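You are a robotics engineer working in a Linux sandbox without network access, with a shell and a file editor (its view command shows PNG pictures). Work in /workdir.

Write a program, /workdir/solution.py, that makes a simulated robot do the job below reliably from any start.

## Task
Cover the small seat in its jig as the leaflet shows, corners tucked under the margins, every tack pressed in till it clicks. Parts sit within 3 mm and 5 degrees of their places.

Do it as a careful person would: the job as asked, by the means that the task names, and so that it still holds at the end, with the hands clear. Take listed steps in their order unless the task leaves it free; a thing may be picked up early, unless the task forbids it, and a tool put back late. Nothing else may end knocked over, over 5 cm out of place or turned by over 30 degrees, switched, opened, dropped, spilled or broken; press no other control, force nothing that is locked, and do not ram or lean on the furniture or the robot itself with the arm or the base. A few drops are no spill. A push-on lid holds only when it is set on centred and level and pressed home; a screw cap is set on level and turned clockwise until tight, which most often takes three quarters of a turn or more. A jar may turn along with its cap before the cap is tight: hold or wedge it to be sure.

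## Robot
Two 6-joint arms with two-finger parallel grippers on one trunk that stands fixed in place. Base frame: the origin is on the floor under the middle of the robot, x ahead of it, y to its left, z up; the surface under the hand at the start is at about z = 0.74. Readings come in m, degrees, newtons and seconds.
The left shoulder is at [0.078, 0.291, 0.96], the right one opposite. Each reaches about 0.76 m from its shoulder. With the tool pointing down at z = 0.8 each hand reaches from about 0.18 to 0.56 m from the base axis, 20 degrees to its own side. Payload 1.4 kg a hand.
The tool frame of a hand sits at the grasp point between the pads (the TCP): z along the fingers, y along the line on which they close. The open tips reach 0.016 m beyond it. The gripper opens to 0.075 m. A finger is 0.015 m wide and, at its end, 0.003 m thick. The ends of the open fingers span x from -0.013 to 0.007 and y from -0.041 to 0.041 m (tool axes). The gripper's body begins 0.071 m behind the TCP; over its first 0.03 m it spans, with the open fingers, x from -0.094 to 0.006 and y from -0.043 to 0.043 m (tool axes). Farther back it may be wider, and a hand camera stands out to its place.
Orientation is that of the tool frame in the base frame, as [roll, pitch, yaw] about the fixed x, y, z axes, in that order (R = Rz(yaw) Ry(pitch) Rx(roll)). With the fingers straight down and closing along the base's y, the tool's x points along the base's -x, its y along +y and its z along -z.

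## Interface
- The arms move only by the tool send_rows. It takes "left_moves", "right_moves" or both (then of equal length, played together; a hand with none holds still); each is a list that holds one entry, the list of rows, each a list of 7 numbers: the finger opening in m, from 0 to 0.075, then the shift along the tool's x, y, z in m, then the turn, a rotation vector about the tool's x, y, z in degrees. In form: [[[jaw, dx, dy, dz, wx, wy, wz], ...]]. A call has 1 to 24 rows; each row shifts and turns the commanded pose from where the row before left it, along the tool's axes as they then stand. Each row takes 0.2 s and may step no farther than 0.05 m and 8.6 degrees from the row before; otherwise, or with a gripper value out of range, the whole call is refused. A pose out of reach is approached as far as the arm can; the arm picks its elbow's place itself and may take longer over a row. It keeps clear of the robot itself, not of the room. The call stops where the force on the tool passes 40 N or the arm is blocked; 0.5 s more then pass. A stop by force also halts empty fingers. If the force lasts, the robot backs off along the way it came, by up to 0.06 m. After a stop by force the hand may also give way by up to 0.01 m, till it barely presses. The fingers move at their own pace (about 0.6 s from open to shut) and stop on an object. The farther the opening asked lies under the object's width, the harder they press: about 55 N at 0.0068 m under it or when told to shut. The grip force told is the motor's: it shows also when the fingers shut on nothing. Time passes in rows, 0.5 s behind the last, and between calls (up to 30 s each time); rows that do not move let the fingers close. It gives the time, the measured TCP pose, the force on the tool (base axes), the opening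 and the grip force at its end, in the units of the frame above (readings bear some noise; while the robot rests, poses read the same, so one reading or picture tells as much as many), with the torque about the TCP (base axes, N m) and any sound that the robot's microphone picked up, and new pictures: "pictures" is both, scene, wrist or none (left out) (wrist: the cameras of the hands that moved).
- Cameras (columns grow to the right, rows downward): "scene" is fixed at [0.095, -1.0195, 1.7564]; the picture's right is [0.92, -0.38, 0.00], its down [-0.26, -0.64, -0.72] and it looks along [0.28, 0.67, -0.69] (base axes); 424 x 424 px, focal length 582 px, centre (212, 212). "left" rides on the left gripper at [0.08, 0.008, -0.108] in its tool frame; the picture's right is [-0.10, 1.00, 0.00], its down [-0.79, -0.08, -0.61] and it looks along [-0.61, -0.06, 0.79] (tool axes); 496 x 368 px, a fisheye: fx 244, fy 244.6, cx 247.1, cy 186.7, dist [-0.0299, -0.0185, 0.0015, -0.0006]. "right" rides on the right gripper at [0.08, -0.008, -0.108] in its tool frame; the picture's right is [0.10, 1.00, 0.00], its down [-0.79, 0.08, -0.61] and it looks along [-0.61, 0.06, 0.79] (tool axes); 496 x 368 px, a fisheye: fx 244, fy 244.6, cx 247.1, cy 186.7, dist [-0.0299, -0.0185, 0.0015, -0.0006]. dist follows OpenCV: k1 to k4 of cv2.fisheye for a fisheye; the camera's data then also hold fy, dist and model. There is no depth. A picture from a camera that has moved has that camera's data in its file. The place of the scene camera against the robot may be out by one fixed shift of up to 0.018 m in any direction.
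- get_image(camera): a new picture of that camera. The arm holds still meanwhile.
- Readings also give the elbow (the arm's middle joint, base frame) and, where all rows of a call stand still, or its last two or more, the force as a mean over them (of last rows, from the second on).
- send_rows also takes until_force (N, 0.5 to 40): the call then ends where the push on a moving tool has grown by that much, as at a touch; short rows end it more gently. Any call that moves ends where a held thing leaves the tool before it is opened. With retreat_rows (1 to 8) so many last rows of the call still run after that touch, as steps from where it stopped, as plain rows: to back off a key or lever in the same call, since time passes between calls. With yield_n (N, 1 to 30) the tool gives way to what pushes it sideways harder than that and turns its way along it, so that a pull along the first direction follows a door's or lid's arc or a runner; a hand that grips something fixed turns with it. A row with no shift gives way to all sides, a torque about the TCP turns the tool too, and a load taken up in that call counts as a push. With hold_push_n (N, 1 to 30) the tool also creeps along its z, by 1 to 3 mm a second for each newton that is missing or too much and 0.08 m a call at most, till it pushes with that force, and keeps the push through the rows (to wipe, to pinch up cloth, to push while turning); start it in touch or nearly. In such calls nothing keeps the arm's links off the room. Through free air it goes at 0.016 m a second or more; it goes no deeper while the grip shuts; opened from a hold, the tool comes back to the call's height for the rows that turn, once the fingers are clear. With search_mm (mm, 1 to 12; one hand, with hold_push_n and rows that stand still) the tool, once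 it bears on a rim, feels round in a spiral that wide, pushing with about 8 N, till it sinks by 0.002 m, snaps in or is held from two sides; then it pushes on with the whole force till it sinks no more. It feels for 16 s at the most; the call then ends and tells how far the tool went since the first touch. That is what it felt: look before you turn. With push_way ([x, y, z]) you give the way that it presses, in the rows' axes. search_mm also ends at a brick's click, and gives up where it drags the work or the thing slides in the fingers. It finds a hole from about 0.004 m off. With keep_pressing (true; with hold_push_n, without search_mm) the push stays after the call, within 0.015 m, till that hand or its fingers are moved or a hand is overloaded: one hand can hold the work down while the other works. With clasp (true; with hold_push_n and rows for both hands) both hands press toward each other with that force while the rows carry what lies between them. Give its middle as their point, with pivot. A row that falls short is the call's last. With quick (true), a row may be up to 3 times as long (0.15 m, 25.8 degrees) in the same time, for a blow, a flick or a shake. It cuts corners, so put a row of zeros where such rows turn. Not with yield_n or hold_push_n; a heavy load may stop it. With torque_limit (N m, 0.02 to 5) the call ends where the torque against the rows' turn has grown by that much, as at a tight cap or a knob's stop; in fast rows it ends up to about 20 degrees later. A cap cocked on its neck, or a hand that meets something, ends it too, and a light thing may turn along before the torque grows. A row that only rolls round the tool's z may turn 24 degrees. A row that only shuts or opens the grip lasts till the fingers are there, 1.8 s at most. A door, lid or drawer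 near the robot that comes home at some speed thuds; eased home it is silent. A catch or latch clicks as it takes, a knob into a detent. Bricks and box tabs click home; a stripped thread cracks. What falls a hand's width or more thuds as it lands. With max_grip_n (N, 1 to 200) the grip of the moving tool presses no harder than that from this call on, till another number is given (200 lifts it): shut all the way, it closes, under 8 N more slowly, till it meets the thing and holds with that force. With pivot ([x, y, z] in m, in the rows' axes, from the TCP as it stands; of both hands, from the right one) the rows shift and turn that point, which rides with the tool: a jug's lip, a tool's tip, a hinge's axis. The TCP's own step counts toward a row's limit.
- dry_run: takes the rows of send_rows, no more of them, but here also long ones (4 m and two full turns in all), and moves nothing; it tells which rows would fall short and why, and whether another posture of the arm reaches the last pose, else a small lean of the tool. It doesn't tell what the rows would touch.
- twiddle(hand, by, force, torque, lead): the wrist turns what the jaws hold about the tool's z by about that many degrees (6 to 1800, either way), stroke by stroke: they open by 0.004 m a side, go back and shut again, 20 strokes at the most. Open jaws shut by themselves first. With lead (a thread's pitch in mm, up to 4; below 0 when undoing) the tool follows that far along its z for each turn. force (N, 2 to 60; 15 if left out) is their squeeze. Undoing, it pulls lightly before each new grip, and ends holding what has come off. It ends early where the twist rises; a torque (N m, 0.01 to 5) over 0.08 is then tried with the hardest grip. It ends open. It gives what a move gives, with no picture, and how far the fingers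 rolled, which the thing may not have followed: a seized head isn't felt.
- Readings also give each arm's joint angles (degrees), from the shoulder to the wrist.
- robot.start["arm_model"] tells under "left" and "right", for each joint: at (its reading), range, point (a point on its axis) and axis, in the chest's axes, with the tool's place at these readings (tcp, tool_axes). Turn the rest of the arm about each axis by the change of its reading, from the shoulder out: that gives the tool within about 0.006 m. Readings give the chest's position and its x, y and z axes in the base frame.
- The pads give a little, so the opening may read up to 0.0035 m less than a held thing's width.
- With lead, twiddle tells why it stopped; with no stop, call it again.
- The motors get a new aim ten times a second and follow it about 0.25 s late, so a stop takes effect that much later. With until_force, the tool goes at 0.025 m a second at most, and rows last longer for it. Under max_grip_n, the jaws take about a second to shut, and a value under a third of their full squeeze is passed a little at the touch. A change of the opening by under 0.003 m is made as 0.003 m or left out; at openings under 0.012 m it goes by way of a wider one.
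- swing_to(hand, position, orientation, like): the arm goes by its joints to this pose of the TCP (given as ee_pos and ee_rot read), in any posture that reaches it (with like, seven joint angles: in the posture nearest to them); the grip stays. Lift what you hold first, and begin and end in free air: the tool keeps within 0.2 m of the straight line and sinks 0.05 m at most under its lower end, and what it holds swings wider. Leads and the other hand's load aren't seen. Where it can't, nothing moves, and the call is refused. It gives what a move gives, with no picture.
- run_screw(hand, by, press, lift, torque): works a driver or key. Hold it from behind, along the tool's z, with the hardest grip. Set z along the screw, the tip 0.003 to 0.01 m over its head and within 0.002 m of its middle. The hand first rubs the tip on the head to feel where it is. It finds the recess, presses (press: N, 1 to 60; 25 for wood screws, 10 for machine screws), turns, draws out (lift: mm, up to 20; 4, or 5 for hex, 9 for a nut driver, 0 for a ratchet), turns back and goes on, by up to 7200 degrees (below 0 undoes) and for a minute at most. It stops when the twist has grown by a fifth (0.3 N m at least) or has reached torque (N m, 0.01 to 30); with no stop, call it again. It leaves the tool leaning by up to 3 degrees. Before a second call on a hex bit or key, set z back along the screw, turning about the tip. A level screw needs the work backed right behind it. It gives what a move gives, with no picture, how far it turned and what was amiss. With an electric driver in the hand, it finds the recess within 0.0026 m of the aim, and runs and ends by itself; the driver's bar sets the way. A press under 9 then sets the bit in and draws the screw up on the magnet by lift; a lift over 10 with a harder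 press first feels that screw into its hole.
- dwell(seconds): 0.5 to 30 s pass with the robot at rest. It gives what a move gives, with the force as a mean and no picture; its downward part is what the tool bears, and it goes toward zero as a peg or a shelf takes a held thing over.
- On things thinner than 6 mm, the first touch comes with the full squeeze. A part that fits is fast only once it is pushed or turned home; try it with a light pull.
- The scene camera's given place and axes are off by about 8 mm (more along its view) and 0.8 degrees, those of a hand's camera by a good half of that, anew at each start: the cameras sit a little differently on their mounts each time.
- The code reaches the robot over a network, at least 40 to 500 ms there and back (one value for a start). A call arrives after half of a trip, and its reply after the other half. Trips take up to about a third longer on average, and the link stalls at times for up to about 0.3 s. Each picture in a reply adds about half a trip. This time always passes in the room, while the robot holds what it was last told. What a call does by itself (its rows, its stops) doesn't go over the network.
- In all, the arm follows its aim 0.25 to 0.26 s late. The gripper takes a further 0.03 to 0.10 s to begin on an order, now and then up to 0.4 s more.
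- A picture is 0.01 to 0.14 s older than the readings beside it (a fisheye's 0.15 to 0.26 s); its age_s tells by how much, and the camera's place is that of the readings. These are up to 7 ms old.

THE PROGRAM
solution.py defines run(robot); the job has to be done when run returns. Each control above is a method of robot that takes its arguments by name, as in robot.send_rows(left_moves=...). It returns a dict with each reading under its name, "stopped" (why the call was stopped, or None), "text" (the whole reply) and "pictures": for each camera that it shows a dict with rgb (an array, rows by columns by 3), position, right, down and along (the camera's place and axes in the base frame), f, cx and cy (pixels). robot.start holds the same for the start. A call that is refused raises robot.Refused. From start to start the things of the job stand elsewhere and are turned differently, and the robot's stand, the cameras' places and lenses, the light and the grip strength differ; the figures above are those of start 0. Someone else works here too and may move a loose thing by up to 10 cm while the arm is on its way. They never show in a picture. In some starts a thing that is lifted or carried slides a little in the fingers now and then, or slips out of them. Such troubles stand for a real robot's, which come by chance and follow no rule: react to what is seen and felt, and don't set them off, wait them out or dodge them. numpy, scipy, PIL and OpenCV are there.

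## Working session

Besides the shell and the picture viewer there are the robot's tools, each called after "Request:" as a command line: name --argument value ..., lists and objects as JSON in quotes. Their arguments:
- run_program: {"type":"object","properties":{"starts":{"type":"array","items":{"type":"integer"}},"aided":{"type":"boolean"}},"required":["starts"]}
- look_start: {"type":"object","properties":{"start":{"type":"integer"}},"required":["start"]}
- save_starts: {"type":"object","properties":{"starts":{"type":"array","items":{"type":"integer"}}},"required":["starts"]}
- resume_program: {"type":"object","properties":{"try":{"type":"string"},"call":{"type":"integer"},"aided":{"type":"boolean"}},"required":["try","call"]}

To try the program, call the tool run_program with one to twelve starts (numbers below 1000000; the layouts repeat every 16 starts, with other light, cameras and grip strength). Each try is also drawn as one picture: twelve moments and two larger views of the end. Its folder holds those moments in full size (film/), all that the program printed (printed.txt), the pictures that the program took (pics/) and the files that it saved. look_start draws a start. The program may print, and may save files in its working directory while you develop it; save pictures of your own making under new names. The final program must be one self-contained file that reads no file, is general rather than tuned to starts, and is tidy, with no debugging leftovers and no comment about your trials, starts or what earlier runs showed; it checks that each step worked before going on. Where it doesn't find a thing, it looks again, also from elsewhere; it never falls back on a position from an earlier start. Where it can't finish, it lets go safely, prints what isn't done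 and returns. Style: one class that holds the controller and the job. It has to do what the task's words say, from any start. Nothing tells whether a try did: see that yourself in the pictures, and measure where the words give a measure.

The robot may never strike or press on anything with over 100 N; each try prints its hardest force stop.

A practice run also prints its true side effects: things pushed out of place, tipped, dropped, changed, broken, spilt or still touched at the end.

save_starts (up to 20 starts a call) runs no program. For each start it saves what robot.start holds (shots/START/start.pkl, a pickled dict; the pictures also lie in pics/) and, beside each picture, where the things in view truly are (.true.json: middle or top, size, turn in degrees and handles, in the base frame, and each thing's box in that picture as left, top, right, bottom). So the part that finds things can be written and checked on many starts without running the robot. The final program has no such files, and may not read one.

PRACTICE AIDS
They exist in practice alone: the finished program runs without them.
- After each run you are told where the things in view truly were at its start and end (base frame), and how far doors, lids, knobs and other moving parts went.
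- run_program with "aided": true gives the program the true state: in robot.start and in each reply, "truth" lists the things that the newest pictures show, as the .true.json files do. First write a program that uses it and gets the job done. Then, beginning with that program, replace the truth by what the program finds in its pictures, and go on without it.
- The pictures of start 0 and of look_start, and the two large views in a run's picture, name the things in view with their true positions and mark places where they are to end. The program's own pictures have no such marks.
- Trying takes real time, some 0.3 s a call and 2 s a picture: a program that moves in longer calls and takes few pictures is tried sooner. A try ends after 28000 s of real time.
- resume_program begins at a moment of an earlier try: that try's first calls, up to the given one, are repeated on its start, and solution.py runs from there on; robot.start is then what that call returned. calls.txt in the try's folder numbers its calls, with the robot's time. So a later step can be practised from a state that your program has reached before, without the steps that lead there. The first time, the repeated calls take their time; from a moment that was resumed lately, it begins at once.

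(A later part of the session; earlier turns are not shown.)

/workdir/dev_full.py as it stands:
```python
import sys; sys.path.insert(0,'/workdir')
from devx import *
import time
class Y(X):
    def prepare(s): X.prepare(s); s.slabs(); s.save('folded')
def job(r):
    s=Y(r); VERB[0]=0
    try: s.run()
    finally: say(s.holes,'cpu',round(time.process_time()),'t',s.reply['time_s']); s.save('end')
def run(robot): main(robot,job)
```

Request:
run_program --starts '[100,101,102,103,104,105,106,107,110,112]'

```text
start 100: the program ran to its end; ended at 1749 s after 679 calls; force stops 2, the hardest at 40 N; side effects: none; picture: runs/056_start100/film.png
truly, at the start (base frame, m): firm foam slab middle [0.535, 0.125, 0.775], turned -90.0 degrees; drilled seat ply middle [0.535, -0.485, 0.765], turned -90.0 degrees; press tack middle [0.32, -0.176, 0.76], turned -106.0 degrees; press tack middle [0.399, 0.132, 0.76], turned -9.0 degrees; press tack middle [0.289, 0.084, 0.75], turned -172.0 degrees; press tack middle [0.408, 0.06, 0.76], turned 91.0 degrees; press tack middle [0.325, 0.142, 0.76], turned 0.0 degrees; press tack middle [0.306, -0.581, 0.76], turned -5.0 degrees; press tack middle [0.398, -0.58, 0.76], turned 86.0 degrees; press tack middle [0.288, -0.302, 0.748], turned -103.0 degrees; press tack middle [0.285, -0.495, 0.751], turned 137.0 degrees; press tack middle [0.369, -0.322, 0.76], turned -56.0 degrees; front right linen corner middle [0.418, -0.297, 0.811], turned to -35.1 degrees (shut -60.0, open 93.0); yellow air stapler magazine slide middle [0.365, 0.718, 0.762], slid to 0.0 (shut 0.0, open 0.11); right linen margin middle [0.51, -0.311, 0.812], turned to -35.1 degrees (shut -60.0, open 93.0); front linen margin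 middle [0.403, -0.18, 0.812], turned to -35.1 degrees (shut -60.0, open 93.0)
truly, at the end (base frame, m): firm foam slab middle [0.51, -0.181, 0.771], turned -90.0 degrees; drilled seat ply middle [0.51, -0.181, 0.79], turned -90.0 degrees; press tack middle [0.54, -0.282, 0.798], turned 155.0 degrees; press tack middle [0.48, -0.08, 0.798], turned 164.0 degrees; press tack middle [0.54, -0.08, 0.798], turned 151.0 degrees; press tack middle [0.434, -0.181, 0.798], turned -10.0 degrees; press tack middle [0.434, -0.121, 0.798], turned 162.0 degrees; press tack middle [0.586, -0.121, 0.798], turned -137.0 degrees; press tack middle [0.434, -0.241, 0.798], turned -149.0 degrees; press tack middle [0.586, -0.241, 0.798], turned 176.0 degrees; press tack middle [0.586, -0.181, 0.798], turned -176.0 degrees; press tack middle [0.48, -0.282, 0.798], turned 155.0 degrees; front right linen corner middle [0.439, -0.279, 0.796], turned to 90.7 degrees (shut -60.0, open 93.0); right linen margin middle [0.511, -0.286, 0.798], turned to 91.2 degrees (shut -60.0, open 93.0); front linen margin middle [0.432, -0.181, 0.798], turned to 91.2 degrees (shut -60.0, open 93.0)
truly, parts that move: front right linen corner turns from -60 (shut) to 93 (open) degrees: -35.1 at the start, -35.7 to 92.8 on the way, 90.7 at the end; yellow air stapler magazine slide slides from 0 (shut) to 110 (open) mm: 0 at the start, 0 to 0 on the way, 0 at the end; right linen margin turns from -60 (shut) to 93 (open) degrees: -35.1 at the start, -35.6 to 92.6 on the way, 91.2 at the end; front linen margin turns from -60 (shut) to 93 (open) degrees: -35.1 at the start, -37.8 to 92.9 on the way, 91.2 at the end; yellow air stapler trigger turns from 0 (shut) to 14 (open) degrees: -0 at the start,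 -0 to -0 on the way, -0 at the end; front left linen corner turns from -60 (shut) to 93 (open) degrees: -35.1 at the start, -36.2 to 91.2 on the way, 90.7 at the end; left linen margin turns from -60 (shut) to 93 (open) degrees: -35.1 at the start, -36 to 91.7 on the way, 91.2 at the end; back left linen corner turns from -60 (shut) to 93 (open) degrees: -35.1 at the start, -35.5 to 91.2 on the way, 90.7 at the end
the left arm was stopped on its way; going on
The seat is covered, and all ten tacks have clicked.

start 101: the program ran to its end; ended at 1981 s after 715 calls; force stops 3, the hardest at 40 N; side effects: none; picture: runs/056_start101/film.png
truly, at the start (base frame, m): firm foam slab middle [0.535, 0.275, 0.775], turned -90.0 degrees; drilled seat ply middle [0.535, -0.335, 0.765], turned -90.0 degrees; press tack middle [0.431, 0.426, 0.748], turned -75.0 degrees; press tack middle [0.284, 0.385, 0.748], turned 46.0 degrees; press tack middle [0.304, 0.02, 0.76], turned 24.0 degrees; press tack middle [0.314, 0.298, 0.76], turned -14.0 degrees; press tack middle [0.462, 0.422, 0.748], turned -177.0 degrees; press tack middle [0.29, -0.194, 0.751], turned 136.0 degrees; press tack middle [0.367, 0.003, 0.76], turned 84.0 degrees; press tack middle [0.339, -0.36, 0.76], turned 37.0 degrees; press tack middle [0.303, -0.097, 0.76], turned 62.0 degrees; press tack middle [0.409, -0.379, 0.76], turned 180.0 degrees; front linen margin middle [0.404, -0.03, 0.812], turned to -35.1 degrees (shut -60.0, open 93.0); front left linen corner middle [0.418, 0.087, 0.811], turned to -35.1 degrees (shut -60.0, open 93.0); front right linen corner middle [0.418, -0.147, 0.811], turned to -35.1 degrees (shut -60.0, open 93.0); covering jig middle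 [0.48, -0.03, 0.753], turned -90.0 degrees
truly, at the end (base frame, m): firm foam slab middle [0.512, -0.029, 0.771], turned -90.0 degrees; drilled seat ply middle [0.51, -0.029, 0.79], turned -90.0 degrees; press tack middle [0.434, 0.03, 0.798], turned 129.0 degrees; press tack middle [0.586, -0.029, 0.798], turned 158.0 degrees; press tack middle [0.539, 0.072, 0.798], turned -177.0 degrees; press tack middle [0.479, 0.071, 0.798], turned 125.0 degrees; press tack middle [0.586, -0.089, 0.798], turned 173.0 degrees; press tack middle [0.481, -0.131, 0.798], turned -149.0 degrees; press tack middle [0.586, 0.031, 0.798], turned 20.0 degrees; press tack middle [0.434, -0.09, 0.798], turned -123.0 degrees; press tack middle [0.541, -0.13, 0.798], turned -131.0 degrees; press tack middle [0.434, -0.03, 0.798], turned -107.0 degrees; yellow air stapler magazine slide middle [0.365, 0.868, 0.762], slid to 0.0 (shut 0.0, open 0.11)
truly, parts that move: front linen margin turns from -60 (shut) to 93 (open) degrees: -35.1 at the start, -35.5 to 92.5 on the way, 91.2 at the end; front left linen corner turns from -60 (shut) to 93 (open) degrees: -35.1 at the start, -35.3 to 91.5 on the way, 90.7 at the end; front right linen corner turns from -60 (shut) to 93 (open) degrees: -35.1 at the start, -35.5 to 91.4 on the way, 90.7 at the end; left linen margin turns from -60 (shut) to 93 (open) degrees: -35.1 at the start, -41 to 92.1 on the way, 91.2 at the end; back left linen corner turns from -60 (shut) to 93 (open) degrees: -35.1 at the start, -35.3 to 91.8 on the way, 90.7 at the end; yellow air stapler magazine slide slides from 0 (shut) to 110 (open) mm: 0 at the start, 0 to 0 on the way, 0 at the end; right linen margin turns from -60 (shut) to 93 (open) degrees: -35.1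 at the start, -36.2 to 91.6 on the way, 91.2 at the end; back right linen corner turns from -60 (shut) to 93 (open) degrees: -35.1 at the start, -35.4 to 93 on the way, 90.7 at the end
a tack doesn't come to lie right; going on
The seat is covered, and all ten tacks have clicked.

start 102: the program ran to its end; ended at 1485 s after 627 calls; force stops 0; side effects: none; picture: runs/056_start102/film.png
truly, at the start (base frame, m): firm foam slab middle [0.485, 0.275, 0.775], turned -90.0 degrees; drilled seat ply middle [0.485, -0.335, 0.765], turned -90.0 degrees; press tack middle [0.261, 0.162, 0.76], turned -80.0 degrees; press tack middle [0.334, 0.433, 0.748], turned -92.0 degrees; press tack middle [0.271, 0.241, 0.76], turned 25.0 degrees; press tack middle [0.265, 0.02, 0.76], turned -135.0 degrees; press tack middle [0.235, 0.308, 0.748], turned 16.0 degrees; press tack middle [0.257, -0.163, 0.76], turned -101.0 degrees; press tack middle [0.261, -0.425, 0.76], turned -63.0 degrees; press tack middle [0.27, -0.236, 0.76], turned -65.0 degrees; press tack middle [0.27, -0.202, 0.76], turned -64.0 degrees; press tack middle [0.36, -0.403, 0.76], turned 6.0 degrees; front linen margin middle [0.354, -0.03, 0.812], turned to -35.1 degrees (shut -60.0, open 93.0); front left linen corner middle [0.368, 0.087, 0.811], turned to -35.1 degrees (shut -60.0, open 93.0); front right linen corner middle [0.368, -0.147, 0.811], turned to -35.1 degrees (shut -60.0, open 93.0); covering jig middle [0.43, -0.03, 0.753], turned -90.0 degrees
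truly, at the end (base frame, m): firm foam slab middle [0.46, -0.03, 0.771], turned -89.0 degrees; drilled seat ply middle [0.46, -0.03, 0.79], turned -90.0 degrees; press tack middle [0.489, 0.071, 0.798], turned 127.0 degrees; press tack middle [0.429, 0.071, 0.798], turned 123.0 degrees; press tack middle [0.535, 0.031, 0.798], turned -178.0 degrees; press tack middle [0.383, 0.03, 0.798], turned 114.0 degrees; press tack middle [0.384, -0.03, 0.798], turned 142.0 degrees; press tack middle [0.49, -0.131, 0.798], turned 175.0 degrees; press tack middle [0.384, -0.09, 0.798], turned -175.0 degrees; press tack middle [0.43, -0.131, 0.798], turned 180.0 degrees; press tack middle [0.536, -0.089, 0.798], turned 177.0 degrees; press tack middle [0.536, -0.029, 0.798], turned -125.0 degrees; yellow air stapler magazine slide middle [0.315, 0.868, 0.762], slid to 0.0 (shut 0.0, open 0.11)
truly, parts that move: front linen margin turns from -60 (shut) to 93 (open) degrees: -35.1 at the start, -35.4 to 92.3 on the way, 91.2 at the end; front left linen corner turns from -60 (shut) to 93 (open) degrees: -35.1 at the start, -35.4 to 91.2 on the way, 90.7 at the end; front right linen corner turns from -60 (shut) to 93 (open) degrees: -35.1 at the start, -35.3 to 91.1 on the way, 90.7 at the end; left linen margin turns from -60 (shut) to 93 (open) degrees: -35.1 at the start, -35.4 to 91.7 on the way, 91.2 at the end; back left linen corner turns from -60 (shut) to 93 (open) degrees: -35.1 at the start, -35.3 to 90.9 on the way, 90.7 at the end; yellow air stapler magazine slide slides from 0 (shut) to 110 (open) mm: 0 at the start, 0 to 0 on the way, 0 at the end; right linen margin turns from -60 (shut) to 93 (open) degrees: -35.1 at the start, -35.4 to 91.3 on the way, 91.2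 at the end; back right linen corner turns from -60 (shut) to 93 (open) degrees: -35.1 at the start, -35.3 to 90.9 on the way, 90.7 at the end
a tack has moved; going on
the left arm was stopped on its way; going on
The seat is covered, and all ten tacks have clicked.

start 103: the program ran to its end; ended at 1748 s after 679 calls; force stops 2, the hardest at 40 N; side effects: none; picture: runs/056_start103/film.png
truly, at the start (base frame, m): firm foam slab middle [0.485, 0.225, 0.775], turned -90.0 degrees; drilled seat ply middle [0.485, -0.385, 0.765], turned -90.0 degrees; press tack middle [0.356, 0.146, 0.76], turned -36.0 degrees; press tack middle [0.265, 0.057, 0.76], turned 25.0 degrees; press tack middle [0.266, 0.226, 0.76], turned 48.0 degrees; press tack middle [0.273, 0.17, 0.76], turned 120.0 degrees; press tack middle [0.34, 0.34, 0.76], turned 131.0 degrees; press tack middle [0.344, -0.267, 0.76], turned 158.0 degrees; press tack middle [0.242, -0.425, 0.748], turned 121.0 degrees; press tack middle [0.306, -0.059, 0.76], turned -79.0 degrees; press tack middle [0.271, -0.177, 0.76], turned -7.0 degrees; press tack middle [0.343, -0.358, 0.76], turned -152.0 degrees; front linen margin middle [0.354, -0.08, 0.812], turned to -35.1 degrees (shut -60.0, open 93.0); front left linen corner middle [0.368, 0.037, 0.811], turned to -35.1 degrees (shut -60.0, open 93.0); front right linen corner middle [0.368, -0.197, 0.811], turned to -35.1 degrees (shut -60.0, open 93.0); left linen margin middle [0.46, 0.051, 0.812], turned to -35.1 degrees (shut -60.0, open 93.0)
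truly, at the end (base frame, m): firm foam slab middle [0.461, -0.08, 0.771], turned -90.0 degrees; drilled seat ply middle [0.46, -0.08, 0.79], turned -90.0 degrees; press tack middle [0.536, -0.02, 0.798], turned 119.0 degrees; press tack middle [0.489, 0.021, 0.798], turned 161.0 degrees; press tack middle [0.384, -0.02, 0.798], turned 164.0 degrees; press tack middle [0.429, 0.021, 0.798], turned 171.0 degrees; press tack middle [0.384, -0.08, 0.798], turned 175.0 degrees; press tack middle [0.43, -0.181, 0.798], turned -132.0 degrees; press tack middle [0.384, -0.14, 0.798], turned -164.0 degrees; press tack middle [0.49, -0.181, 0.798], turned 168.0 degrees; press tack middle [0.536, -0.14, 0.798], turned -159.0 degrees; press tack middle [0.536, -0.08, 0.798], turned 175.0 degrees; yellow air stapler magazine slide middle [0.314, 0.818, 0.762], slid to 0.0 (shut 0.0, open 0.11); front right linen corner middle [0.388, -0.178, 0.796], turned to 90.6 degrees (shut -60.0, open 93.0); yellow air stapler hose coupler middle [0.206, 0.882, 0.762], turned -82.0 degrees; right linen margin middle [0.461, -0.185, 0.798], turned to 91.1 degrees (shut -60.0, open 93.0)
truly, parts that move: front linen margin turns from -60 (shut) to 93 (open) degrees: -35.1 at the start, -35.9 to 91.6 on the way, 91.1 at the end; front left linen corner turns from -60 (shut) to 93 (open) degrees: -35.1 at the start, -35.5 to 91.1 on the way, 90.7 at the end; front right linen corner turns from -60 (shut) to 93 (open) degrees: -35.1 at the start, -35.6 to 92.7 on the way, 90.6 at the end; left linen margin turns from -60 (shut) to 93 (open) degrees: -35.1 at the start, -35.5 to 91.6 on the way, 91.2 at the end; back left linen corner turns from -60 (shut) to 93 (open) degrees: -35.1 at the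 start, -35.3 to 91.1 on the way, 90.7 at the end; yellow air stapler magazine slide slides from 0 (shut) to 110 (open) mm: 0 at the start, 0 to 0 on the way, 0 at the end; yellow air stapler trigger turns from 0 (shut) to 14 (open) degrees: -0 at the start, -0 to -0 on the way, -0 at the end; right linen margin turns from -60 (shut) to 93 (open) degrees: -35.1 at the start, -35.5 to 91.9 on the way, 91.1 at the end
neither hand can get at a tack; going on
The seat is covered, and all ten tacks have clicked.

start 104: the program ran to its end; ended at 1917 s after 678 calls; force stops 2, the hardest at 40 N; side effects: none; picture: runs/056_start104/film.png
truly, at the start (base frame, m): firm foam slab middle [0.485, 0.225, 0.775], turned -90.0 degrees; drilled seat ply middle [0.485, -0.385, 0.765], turned -90.0 degrees; press tack middle [0.3, -0.02, 0.76], turned -91.0 degrees; press tack middle [0.247, -0.011, 0.76], turned -99.0 degrees; press tack middle [0.273, 0.33, 0.76], turned -32.0 degrees; press tack middle [0.355, 0.133, 0.76], turned -70.0 degrees; press tack middle [0.357, 0.266, 0.76], turned -89.0 degrees; press tack middle [0.257, -0.136, 0.76], turned 37.0 degrees; press tack middle [0.279, -0.495, 0.76], turned 51.0 degrees; press tack middle [0.346, -0.433, 0.76], turned 52.0 degrees; press tack middle [0.344, -0.472, 0.76], turned 69.0 degrees; press tack middle [0.35, -0.344, 0.76], turned 46.0 degrees; front linen margin middle [0.353, -0.08, 0.812], turned to -35.1 degrees (shut -60.0, open 93.0); front right linen corner middle [0.368, -0.197, 0.811], turned to -35.1 degrees (shut -60.0, open 93.0); front left linen corner middle [0.368, 0.037, 0.811], turned to -35.1 degrees (shut -60.0, open 93.0); left linen margin middle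 [0.46, 0.051, 0.812], turned to -35.1 degrees (shut -60.0, open 93.0)
truly, at the end (base frame, m): firm foam slab middle [0.461, -0.079, 0.771], turned -90.0 degrees; drilled seat ply middle [0.46, -0.08, 0.79], turned -90.0 degrees; press tack middle [0.49, -0.181, 0.798], turned -173.0 degrees; press tack middle [0.384, -0.08, 0.798], turned -154.0 degrees; press tack middle [0.384, -0.02, 0.798], turned -19.0 degrees; press tack middle [0.43, 0.021, 0.798], turned 136.0 degrees; press tack middle [0.536, -0.14, 0.798], turned 171.0 degrees; press tack middle [0.384, -0.14, 0.798], turned 176.0 degrees; press tack middle [0.43, -0.181, 0.798], turned -168.0 degrees; front right linen corner middle [0.388, -0.176, 0.796], turned to 90.7 degrees (shut -60.0, open 93.0); right linen margin middle [0.461, -0.184, 0.798], turned to 91.1 degrees (shut -60.0, open 93.0)
truly, parts that move: front linen margin turns from -60 (shut) to 93 (open) degrees: -35.1 at the start, -36.1 to 91.9 on the way, 91.2 at the end; front right linen corner turns from -60 (shut) to 93 (open) degrees: -35.1 at the start, -35.7 to 93 on the way, 90.7 at the end; front left linen corner turns from -60 (shut) to 93 (open) degrees: -35.1 at the start, -36.3 to 91.9 on the way, 90.7 at the end; left linen margin turns from -60 (shut) to 93 (open) degrees: -35.1 at the start, -35.9 to 91.7 on the way, 91.2 at the end; back left linen corner turns from -60 (shut) to 93 (open) degrees: -35.1 at the start, -35.4 to 91.9 on the way, 90.7 at the end; yellow air stapler magazine slide slides from 0 (shut) to 110 (open) mm: 0 at the start, 0 to 0 on the way, 0 at the end; yellow air stapler trigger turns from 0 (shut) to 14 (open) degrees: -0 at the start, -0 to -0 on the way, -0 at the end; right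 linen margin turns from -60 (shut) to 93 (open) degrees: -35.1 at the start, -35.7 to 92 on the way, 91.1 at the end
a tack doesn't come to lie right; going on
The seat is covered, and all ten tacks have clicked.

start 105: the program ran to its end; ended at 1481 s after 617 calls; force stops 1, the hardest at 40 N; side effects: none; picture: runs/056_start105/film.png
truly, at the start (base frame, m): firm foam slab middle [0.535, 0.275, 0.775], turned -90.0 degrees; drilled seat ply middle [0.535, -0.335, 0.765], turned -90.0 degrees; press tack middle [0.389, 0.266, 0.76], turned 4.0 degrees; press tack middle [0.41, 0.369, 0.76], turned -98.0 degrees; press tack middle [0.288, 0.15, 0.748], turned -106.0 degrees; press tack middle [0.319, 0.368, 0.76], turned -61.0 degrees; press tack middle [0.326, 0.296, 0.76], turned -40.0 degrees; press tack middle [0.362, -0.172, 0.76], turned 14.0 degrees; press tack middle [0.311, -0.074, 0.76], turned -44.0 degrees; press tack middle [0.296, -0.282, 0.76], turned 87.0 degrees; press tack middle [0.301, -0.323, 0.76], turned 53.0 degrees; press tack middle [0.287, -0.45, 0.748], turned -99.0 degrees; front left linen corner middle [0.418, 0.087, 0.811], turned to -35.1 degrees (shut -60.0, open 93.0); left linen margin middle [0.51, 0.101, 0.812], turned to -35.1 degrees (shut -60.0, open 93.0); front right linen corner middle [0.418, -0.147, 0.811], turned to -35.1 degrees (shut -60.0, open 93.0); front linen margin middle [0.404, -0.03, 0.812], turned to -35.1 degrees (shut -60.0, open 93.0)
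truly, at the end (base frame, m): firm foam slab middle [0.511, -0.03, 0.771], turned -90.0 degrees; drilled seat ply middle [0.51, -0.03, 0.79], turned -90.0 degrees; press tack middle [0.586, 0.03, 0.798], turned 144.0 degrees; press tack middle [0.434, 0.03, 0.798], turned 137.0 degrees; press tack middle [0.54, 0.071, 0.798], turned 144.0 degrees; press tack middle [0.434, -0.03, 0.798], turned 164.0 degrees; press tack middle [0.48, 0.071, 0.798], turned 142.0 degrees; press tack middle [0.586, -0.09, 0.798], turned 139.0 degrees; press tack middle [0.54, -0.131, 0.798], turned -169.0 degrees; press tack middle [0.48, -0.131, 0.798], turned 47.0 degrees; press tack middle [0.586, -0.03, 0.798], turned -162.0 degrees; press tack middle [0.434, -0.09, 0.798], turned -159.0 degrees; yellow air stapler magazine slide middle [0.365, 0.868, 0.762], slid to 0.0 (shut 0.0, open 0.11)
truly, parts that move: front left linen corner turns from -60 (shut) to 93 (open) degrees: -35.1 at the start, -35.4 to 91.2 on the way, 90.7 at the end; left linen margin turns from -60 (shut) to 93 (open) degrees: -35.1 at the start, -35.4 to 91.7 on the way, 91.2 at the end; front right linen corner turns from -60 (shut) to 93 (open) degrees: -35.1 at the start, -35.5 to 91.5 on the way, 90.7 at the end; front linen margin turns from -60 (shut) to 93 (open) degrees: -35.1 at the start, -37.4 to 91.7 on the way, 91.2 at the end; right linen margin turns from -60 (shut) to 93 (open) degrees: -35.1 at the start, -35.4 to 92.1 on the way, 91 at the end; back right linen corner turns from -60 (shut) to 93 (open) degrees: -35.1 at the start, -35.5 to 93 on the way, 90.7 at the end; yellow air stapler magazine slide slides from 0 (shut) to 110 (open) mm: 0 at the start, 0 to 0 on the way, 0 at the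 end; back left linen corner turns from -60 (shut) to 93 (open) degrees: -35.1 at the start, -35.6 to 91.4 on the way, 90.7 at the end
the fingers don't get hold of a tack; going on
The seat is covered, and all ten tacks have clicked.

start 106: the program ran to its end; ended at 1619 s after 693 calls; force stops 2, the hardest at 40 N; side effects: none; picture: runs/056_start106/film.png
truly, at the start (base frame, m): firm foam slab middle [0.485, 0.225, 0.775], turned -90.0 degrees; drilled seat ply middle [0.485, -0.385, 0.765], turned -90.0 degrees; press tack middle [0.299, 0.399, 0.748], turned -63.0 degrees; press tack middle [0.27, 0.195, 0.76], turned 80.0 degrees; press tack middle [0.336, 0.388, 0.748], turned -55.0 degrees; press tack middle [0.358, 0.242, 0.76], turned -4.0 degrees; press tack middle [0.229, 0.182, 0.748], turned 47.0 degrees; press tack middle [0.275, -0.521, 0.76], turned 2.0 degrees; press tack middle [0.234, -0.216, 0.751], turned 177.0 degrees; press tack middle [0.362, -0.507, 0.76], turned -55.0 degrees; press tack middle [0.257, -0.446, 0.76], turned -65.0 degrees; press tack middle [0.232, -0.332, 0.748], turned 62.0 degrees; front left linen corner middle [0.368, 0.037, 0.811], turned to -35.1 degrees (shut -60.0, open 93.0); front linen margin middle [0.353, -0.08, 0.812], turned to -35.1 degrees (shut -60.0, open 93.0); front right linen corner middle [0.368, -0.197, 0.811], turned to -35.1 degrees (shut -60.0, open 93.0); left linen margin middle [0.46, 0.051, 0.812], turned to -35.1 degrees (shut -60.0, open 93.0)
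truly, at the end (base frame, m): firm foam slab middle [0.461, -0.078, 0.771], turned -90.0 degrees; drilled seat ply middle [0.46, -0.079, 0.79], turned -90.0 degrees; press tack middle [0.384, -0.019, 0.798], turned 162.0 degrees; press tack middle [0.536, -0.019, 0.798], turned 140.0 degrees; press tack middle [0.536, -0.079, 0.798], turned -177.0 degrees; press tack middle [0.43, 0.022, 0.798], turned 133.0 degrees; press tack middle [0.49, 0.022, 0.798], turned 159.0 degrees; press tack middle [0.384, -0.079, 0.798], turned -122.0 degrees; press tack middle [0.49, -0.18, 0.798], turned -66.0 degrees; press tack middle [0.384, -0.139, 0.798], turned -122.0 degrees; press tack middle [0.43, -0.18, 0.798], turned -152.0 degrees; press tack middle [0.536, -0.139, 0.798], turned -166.0 degrees; yellow air stapler magazine slide middle [0.315, 0.818, 0.762], slid to 0.0 (shut 0.0, open 0.11); front right linen corner middle [0.389, -0.176, 0.796], turned to 90.7 degrees (shut -60.0, open 93.0); yellow air stapler hose coupler middle [0.206, 0.882, 0.762], turned -82.0 degrees
truly, parts that move: front left linen corner turns from -60 (shut) to 93 (open) degrees: -35.1 at the start, -35.6 to 91.1 on the way, 90.6 at the end; front linen margin turns from -60 (shut) to 93 (open) degrees: -35.1 at the start, -60 to 92.3 on the way, 91.2 at the end; front right linen corner turns from -60 (shut) to 93 (open) degrees: -35.1 at the start, -35.5 to 93 on the way, 90.7 at the end; left linen margin turns from -60 (shut) to 93 (open) degrees: -35.1 at the start, -36.2 to 91.7 on the way, 91.2 at the end; right linen margin turns from -60 (shut) to 93 (open) degrees: -35.1 at the start, -35.4 to 91.7 on the way, 91.2 at the end; back right linen corner turns from -60 (shut) to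 93 (open) degrees: -35.1 at the start, -35.7 to 91.2 on the way, 90.7 at the end; yellow air stapler magazine slide slides from 0 (shut) to 110 (open) mm: 0 at the start, 0 to 0 on the way, 0 at the end; back left linen corner turns from -60 (shut) to 93 (open) degrees: -35.1 at the start, -36.9 to 91.5 on the way, 90.7 at the end
The seat is covered, and all ten tacks have clicked.

start 107: the program ran to its end; ended at 1589 s after 615 calls; force stops 0; side effects: none; picture: runs/056_start107/film.png
truly, at the start (base frame, m): firm foam slab middle [0.535, 0.275, 0.775], turned -90.0 degrees; drilled seat ply middle [0.535, -0.335, 0.765], turned -90.0 degrees; press tack middle [0.321, 0.325, 0.76], turned 67.0 degrees; press tack middle [0.4, 0.26, 0.76], turned 19.0 degrees; press tack middle [0.383, 0.125, 0.76], turned 69.0 degrees; press tack middle [0.285, 0.231, 0.748], turned 167.0 degrees; press tack middle [0.308, 0.434, 0.748], turned -162.0 degrees; press tack middle [0.33, -0.491, 0.748], turned 58.0 degrees; press tack middle [0.33, -0.312, 0.76], turned 128.0 degrees; press tack middle [0.432, -0.194, 0.76], turned 92.0 degrees; press tack middle [0.311, -0.259, 0.76], turned 162.0 degrees; press tack middle [0.421, -0.245, 0.76], turned 111.0 degrees; front linen margin middle [0.404, -0.03, 0.812], turned to -35.1 degrees (shut -60.0, open 93.0); front left linen corner middle [0.418, 0.087, 0.811], turned to -35.1 degrees (shut -60.0, open 93.0); front right linen corner middle [0.418, -0.147, 0.811], turned to -35.1 degrees (shut -60.0, open 93.0); covering jig middle [0.48, -0.03, 0.753], turned -90.0 degrees
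truly, at the end (base frame, m): firm foam slab middle [0.51, -0.031, 0.771], turned -89.0 degrees; drilled seat ply middle [0.51, -0.031, 0.79], turned -90.0 degrees; press tack middle [0.479, 0.07, 0.798], turned 177.0 degrees; press tack middle [0.539, 0.07, 0.798], turned -179.0 degrees; press tack middle [0.586, 0.03, 0.798], turned 179.0 degrees; press tack middle [0.434, 0.029, 0.798], turned 149.0 degrees; press tack middle [0.434, -0.031, 0.798], turned -154.0 degrees; press tack middle [0.434, -0.091, 0.798], turned -128.0 degrees; press tack middle [0.54, -0.132, 0.798], turned -133.0 degrees; press tack middle [0.48, -0.132, 0.798], turned -131.0 degrees; press tack middle [0.586, -0.09, 0.798], turned -129.0 degrees
truly, parts that move: front linen margin turns from -60 (shut) to 93 (open) degrees: -35.1 at the start, -37.2 to 91.9 on the way, 91.2 at the end; front left linen corner turns from -60 (shut) to 93 (open) degrees: -35.1 at the start, -35.5 to 92.1 on the way, 90.7 at the end; front right linen corner turns from -60 (shut) to 93 (open) degrees: -35.1 at the start, -35.4 to 91.1 on the way, 90.7 at the end; left linen margin turns from -60 (shut) to 93 (open) degrees: -35.1 at the start, -37 to 92.6 on the way, 91.2 at the end; back left linen corner turns from -60 (shut) to 93 (open) degrees: -35.1 at the start, -35.4 to 92 on the way, 90.7 at the end; yellow air stapler magazine slide slides from 0 (shut) to 110 (open) mm: 0 at the start, 0 to 0 on the way, 0 at the end; right linen margin turns from -60 (shut) to 93 (open) degrees: -35.1 at the start, -35.4 to 91.7 on the way, 91.2 at the end; back right linen corner turns from -60 (shut) to 93 (open) degrees: -35.1 at the start, -35.2 to 91.1 on the way, 90.7 at the end
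The seat is covered, and all ten tacks have clicked.

start 110: the program ran to its end; ended at 1961 s after 785 calls; force stops 1, the hardest at 40 N; side effects: none; picture: runs/056_start110/film.png
truly, at the start (base frame, m): firm foam slab middle [0.485, 0.325, 0.775], turned -90.0 degrees; drilled seat ply middle [0.485, -0.285, 0.765], turned -90.0 degrees; press tack middle [0.235, 0.408, 0.748], turned -126.0 degrees; press tack middle [0.301, 0.188, 0.76], turned 25.0 degrees; press tack middle [0.258, 0.161, 0.76], turned -115.0 degrees; press tack middle [0.272, 0.244, 0.76], turned 56.0 degrees; press tack middle [0.294, 0.362, 0.76], turned 170.0 degrees; press tack middle [0.232, -0.104, 0.748], turned 86.0 degrees; press tack middle [0.233, -0.006, 0.748], turned -110.0 degrees; press tack middle [0.282, -0.12, 0.76], turned -53.0 degrees; press tack middle [0.27, -0.271, 0.76], turned 78.0 degrees; press tack middle [0.349, -0.168, 0.76], turned 81.0 degrees; front linen margin middle [0.354, 0.02, 0.812], turned to -35.1 degrees (shut -60.0, open 93.0); front right linen corner middle [0.368, -0.097, 0.811], turned to -35.1 degrees (shut -60.0, open 93.0); front left linen corner middle [0.368, 0.137, 0.811], turned to -35.1 degrees (shut -60.0, open 93.0); covering jig middle [0.43, 0.02, 0.753], turned -90.0 degrees
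truly, at the end (base frame, m): firm foam slab middle [0.46, 0.02, 0.771], turned -90.0 degrees; drilled seat ply middle [0.46, 0.02, 0.79], turned -90.0 degrees; press tack middle [0.384, 0.02, 0.798], turned 165.0 degrees; press tack middle [0.536, 0.08, 0.798], turned 165.0 degrees; press tack middle [0.49, 0.121, 0.798], turned 148.0 degrees; press tack middle [0.43, 0.121, 0.798], turned 164.0 degrees; press tack middle [0.384, 0.08, 0.798], turned 119.0 degrees; press tack middle [0.383, -0.04, 0.798], turned -151.0 degrees; press tack middle [0.489, -0.081, 0.798], turned -145.0 degrees; press tack middle [0.535, -0.04, 0.798], turned -125.0 degrees; press tack middle [0.536, 0.02, 0.798], turned -154.0 degrees; press tack middle [0.429, -0.081, 0.798], turned -130.0 degrees
truly, parts that move: front linen margin turns from -60 (shut) to 93 (open) degrees: -35.1 at the start, -38.3 to 92.3 on the way, 91.2 at the end; front right linen corner turns from -60 (shut) to 93 (open) degrees: -35.1 at the start, -35.4 to 91.7 on the way, 90.7 at the end; front left linen corner turns from -60 (shut) to 93 (open) degrees: -35.1 at the start, -35.7 to 91.1 on the way, 90.7 at the end; left linen margin turns from -60 (shut) to 93 (open) degrees: -35.1 at the start, -35.7 to 91.6 on the way, 91.2 at the end; back left linen corner turns from -60 (shut) to 93 (open) degrees: -35.1 at the start, -35.7 to 92.4 on the way, 90.7 at the end; right linen margin turns from -60 (shut) to 93 (open) degrees: -35.1 at the start, -35.5 to 92.2 on the way, 91.2 at the end; back right linen corner turns from -60 (shut) to 93 (open) degrees: -35.1 at the start, -35.4 to 93 on the way, 90.7 at the end; back linen margin turns from -60 (shut) to 93 (open) degrees: -35.1 at the start,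 -35.5 to 92.3 on the way, 91.2 at the end
a tack has moved; going on
a tack isn't where it was; going on
a tack has moved; going on
a tack has moved; going on
a tack has moved; going on
a tack has moved; going on
a tack has moved; going on
a tack has moved; going on
the fingers don't get hold of a tack; going on
The seat is covered, and all ten tacks have clicked.

start 112: the program ran to its end; ended at 1790 s after 715 calls; force stops 1, the hardest at 40 N; side effects: none; picture: runs/056_start112/film.png
truly, at the start (base frame, m): firm foam slab middle [0.535, 0.225, 0.775], turned -90.0 degrees; drilled seat ply middle [0.535, -0.385, 0.765], turned -90.0 degrees; press tack middle [0.369, 0.065, 0.76], turned 102.0 degrees; press tack middle [0.4, 0.233, 0.76], turned 176.0 degrees; press tack middle [0.331, 0.334, 0.76], turned -90.0 degrees; press tack middle [0.453, 0.385, 0.748], turned 67.0 degrees; press tack middle [0.41, 0.267, 0.76], turned 49.0 degrees; press tack middle [0.34, -0.099, 0.76], turned -162.0 degrees; press tack middle [0.287, -0.024, 0.751], turned 170.0 degrees; press tack middle [0.334, -0.478, 0.76], turned 177.0 degrees; press tack middle [0.323, -0.291, 0.76], turned -22.0 degrees; press tack middle [0.315, -0.232, 0.76], turned -87.0 degrees; front linen margin middle [0.403, -0.08, 0.812], turned to -35.1 degrees (shut -60.0, open 93.0); front right linen corner middle [0.418, -0.197, 0.811], turned to -35.1 degrees (shut -60.0, open 93.0); front left linen corner middle [0.418, 0.037, 0.811], turned to -35.1 degrees (shut -60.0, open 93.0); right linen margin middle [0.51, -0.211, 0.812], turned to -35.1 degrees (shut -60.0, open 93.0)
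truly, at the end (base frame, m): firm foam slab middle [0.512, -0.079, 0.771], turned -90.0 degrees; drilled seat ply middle [0.51, -0.08, 0.79], turned -90.0 degrees; press tack middle [0.434, -0.02, 0.798], turned 114.0 degrees; press tack middle [0.434, -0.08, 0.798], turned 126.0 degrees; press tack middle [0.48, 0.021, 0.798], turned 167.0 degrees; press tack middle [0.541, -0.181, 0.798], turned -175.0 degrees; press tack middle [0.434, -0.14, 0.798], turned -99.0 degrees; press tack middle [0.586, -0.08, 0.798], turned 176.0 degrees; press tack middle [0.481, -0.181, 0.798], turned 169.0 degrees; press tack middle [0.586, -0.14, 0.798], turned 168.0 degrees; yellow air stapler magazine slide middle [0.365, 0.818, 0.762], slid to 0.0 (shut 0.0, open 0.11); front right linen corner middle [0.439, -0.177, 0.796], turned to 90.7 degrees (shut -60.0, open 93.0)
truly, parts that move: front linen margin turns from -60 (shut) to 93 (open) degrees: -35.1 at the start, -35.5 to 92.3 on the way, 91.2 at the end; front right linen corner turns from -60 (shut) to 93 (open) degrees: -35.1 at the start, -35.4 to 92.3 on the way, 90.7 at the end; front left linen corner turns from -60 (shut) to 93 (open) degrees: -35.1 at the start, -35.6 to 91.5 on the way, 90.7 at the end; right linen margin turns from -60 (shut) to 93 (open) degrees: -35.1 at the start, -36.3 to 92.3 on the way, 91.2 at the end; left linen margin turns from -60 (shut) to 93 (open) degrees: -35.1 at the start, -35.8 to 92.1 on the way, 91.2 at the end; back left linen corner turns from -60 (shut) to 93 (open) degrees: -35.1 at the start, -35.7 to 90.9 on the way, 90.7 at the end; yellow air stapler magazine slide slides from 0 (shut) to 110 (open) mm: 0 at the start, 0 to 0 on the way, 0 at the end; yellow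 air stapler trigger turns from 0 (shut) to 14 (open) degrees: -0 at the start, -0 to -0 on the way, -0 at the end
a tack isn't where it was; going on
a tack has moved; going on
a tack has moved; going on
a tack has moved; going on
a tack isn't where it was; going on
a tack isn't where it was; going on
The seat is covered, and all ten tacks have clicked.
```

```bash
cd /workdir && ls runs/056_start104 runs/056_start104/film && head -5 runs/056_start100/calls.txt | cut -c1-300 && for s in 100 101 102 103 104 105 106 107 110 112; do echo $s snap $(grep -c -i snap runs/056_start$s/calls.txt) pop $(grep -c -i pop runs/056_start$s/calls.txt) thud $(grep -c -i thud runs/056_start$s/calls.txt) stop $(grep -c -i -E "stop|block" runs/056_start$s/calls.txt); done
```

```text
runs/056_start104:
calls.txt
film
film.png
pics
printed.txt
solution.py

runs/056_start104/film:
00_0s.png
01_55s.png
02_109s.png
03_179s.png
04_296s.png
05_468s.png
06_654s.png
07_852s.png
08_1053s.png
09_1301s.png
10_1603s.png
11_1917s.png
1 3.0 s send_rows
2 6.1 s send_rows
3 7.0 s send_rows
4 10.9 s send_rows
5 14.6 s send_rows
100 snap 0 pop 0 thud 0 stop 0
101 snap 0 pop 0 thud 0 stop 0
102 snap 0 pop 0 thud 0 stop 0
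103 snap 0 pop 0 thud 0 stop 0
104 snap 0 pop 0 thud 0 stop 0
105 snap 0 pop 0 thud 0 stop 0
106 snap 0 pop 0 thud 0 stop 0
107 snap 0 pop 0 thud 0 stop 0
110 snap 0 pop 0 thud 0 stop 0
112 snap 0 pop 0 thud 0 stop 0
```

View /workdir/runs/056_start104/film.png

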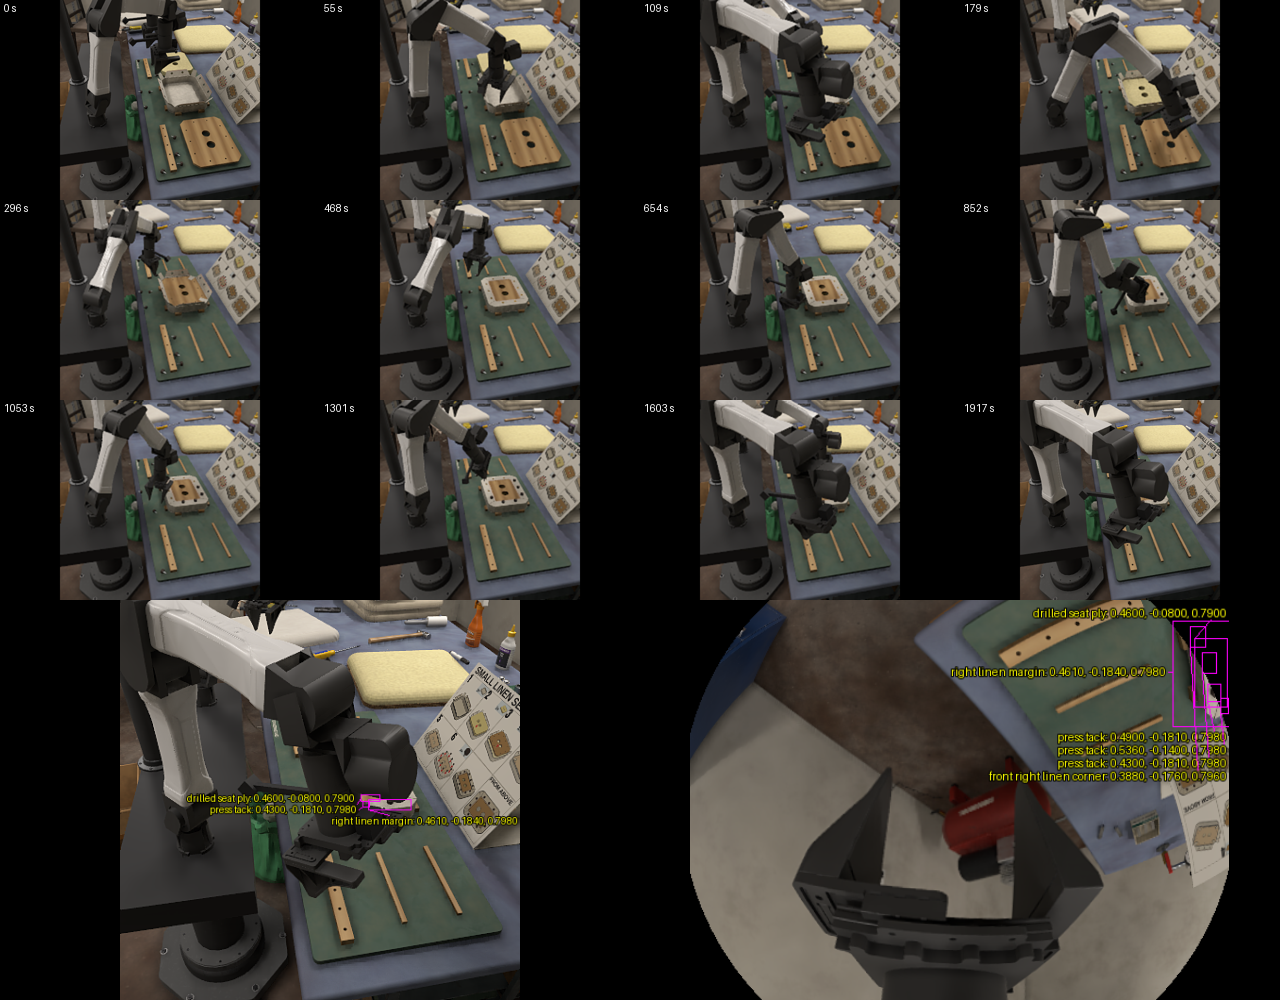

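```bash
cd /workdir && cat > endtile.py <<'E'
import sys,glob,cv2,numpy as np
ims=[]
for d in sorted(glob.glob(f'runs/{sys.argv[1]}_*')):
    f=sorted(p for p in glob.glob(d+'/pics/*.png') if 'scene' not in p)
    f.sort(key=lambda p:int(p.split('/')[-1].split('_')[0]))
    im=cv2.imread(f[-1])[0:290,68:428].copy(); cv2.putText(im,d.split('start')[-1],(4,18),0,0.6,(0,255,255),2); ims.append(im)
while len(ims)%4: ims.append(ims[0]*0)
cv2.imwrite('endtile.png',np.vstack([np.hstack(ims[i:i+4]) for i in range(0,len(ims),4)]))
E
python endtile.py 056; ls runs/056_start100/pics | head -4; ls runs/056_start100/pics | wc -l; cat runs/056_start100/printed.txt
```

```text
000_left.json
000_left.png
000_right.json
000_right.png
266
the left arm was stopped on its way; going on
The seat is covered, and all ten tacks have clicked.
```

View /workdir/endtile.png

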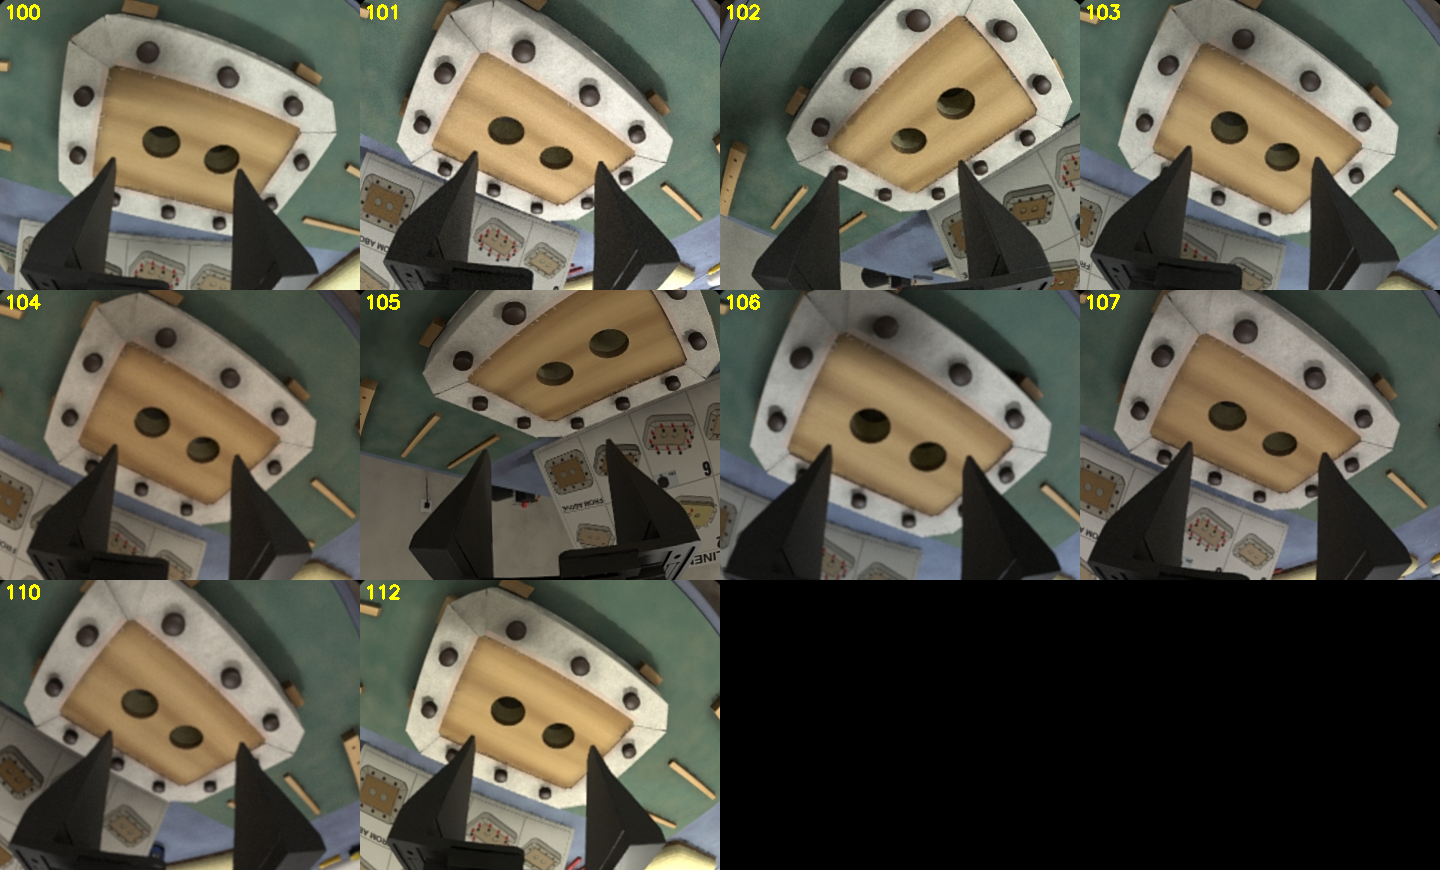

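```bash
cd /workdir && cp solution.py final_v1.py && cp dev_full.py solution.py && cat tr.sh o.sh
```

```text
#!/bin/bash
# troubles of runs
for d in runs/$1*; do echo "== $d $(grep -c snap $d/out.txt) snaps; $(tail -2 $d/out.txt | head -1 | sed "s/'home'/H/g; s/'empty'/e/g; s/'standing'/S/g; s/, //g" | cut -c1-100)"; grep -v '^#\|^   \|^CHECK\|^\[' $d/out.txt | cut -c1-130| sort | uniq -c | sort -rn; grep '^   !' $d/out.txt | grep -v 'snap None' | cut -c1-110; done
#!/bin/bash
# show out.txt of a run
for d in runs/$1*; do echo "== $d"; cat $d/out.txt | grep -v '^  File\|^    [a-z~^]\|^Trace\|^ *[~^]*$' | sed 's/drilled s/ply/; s/firm foam/foam/; s/\.0,/,/g; s/\.0\]/]/g; s/  */ /g' | cut -c1-${2:-200} | sed -n "${3:-1,400}p"; done
```

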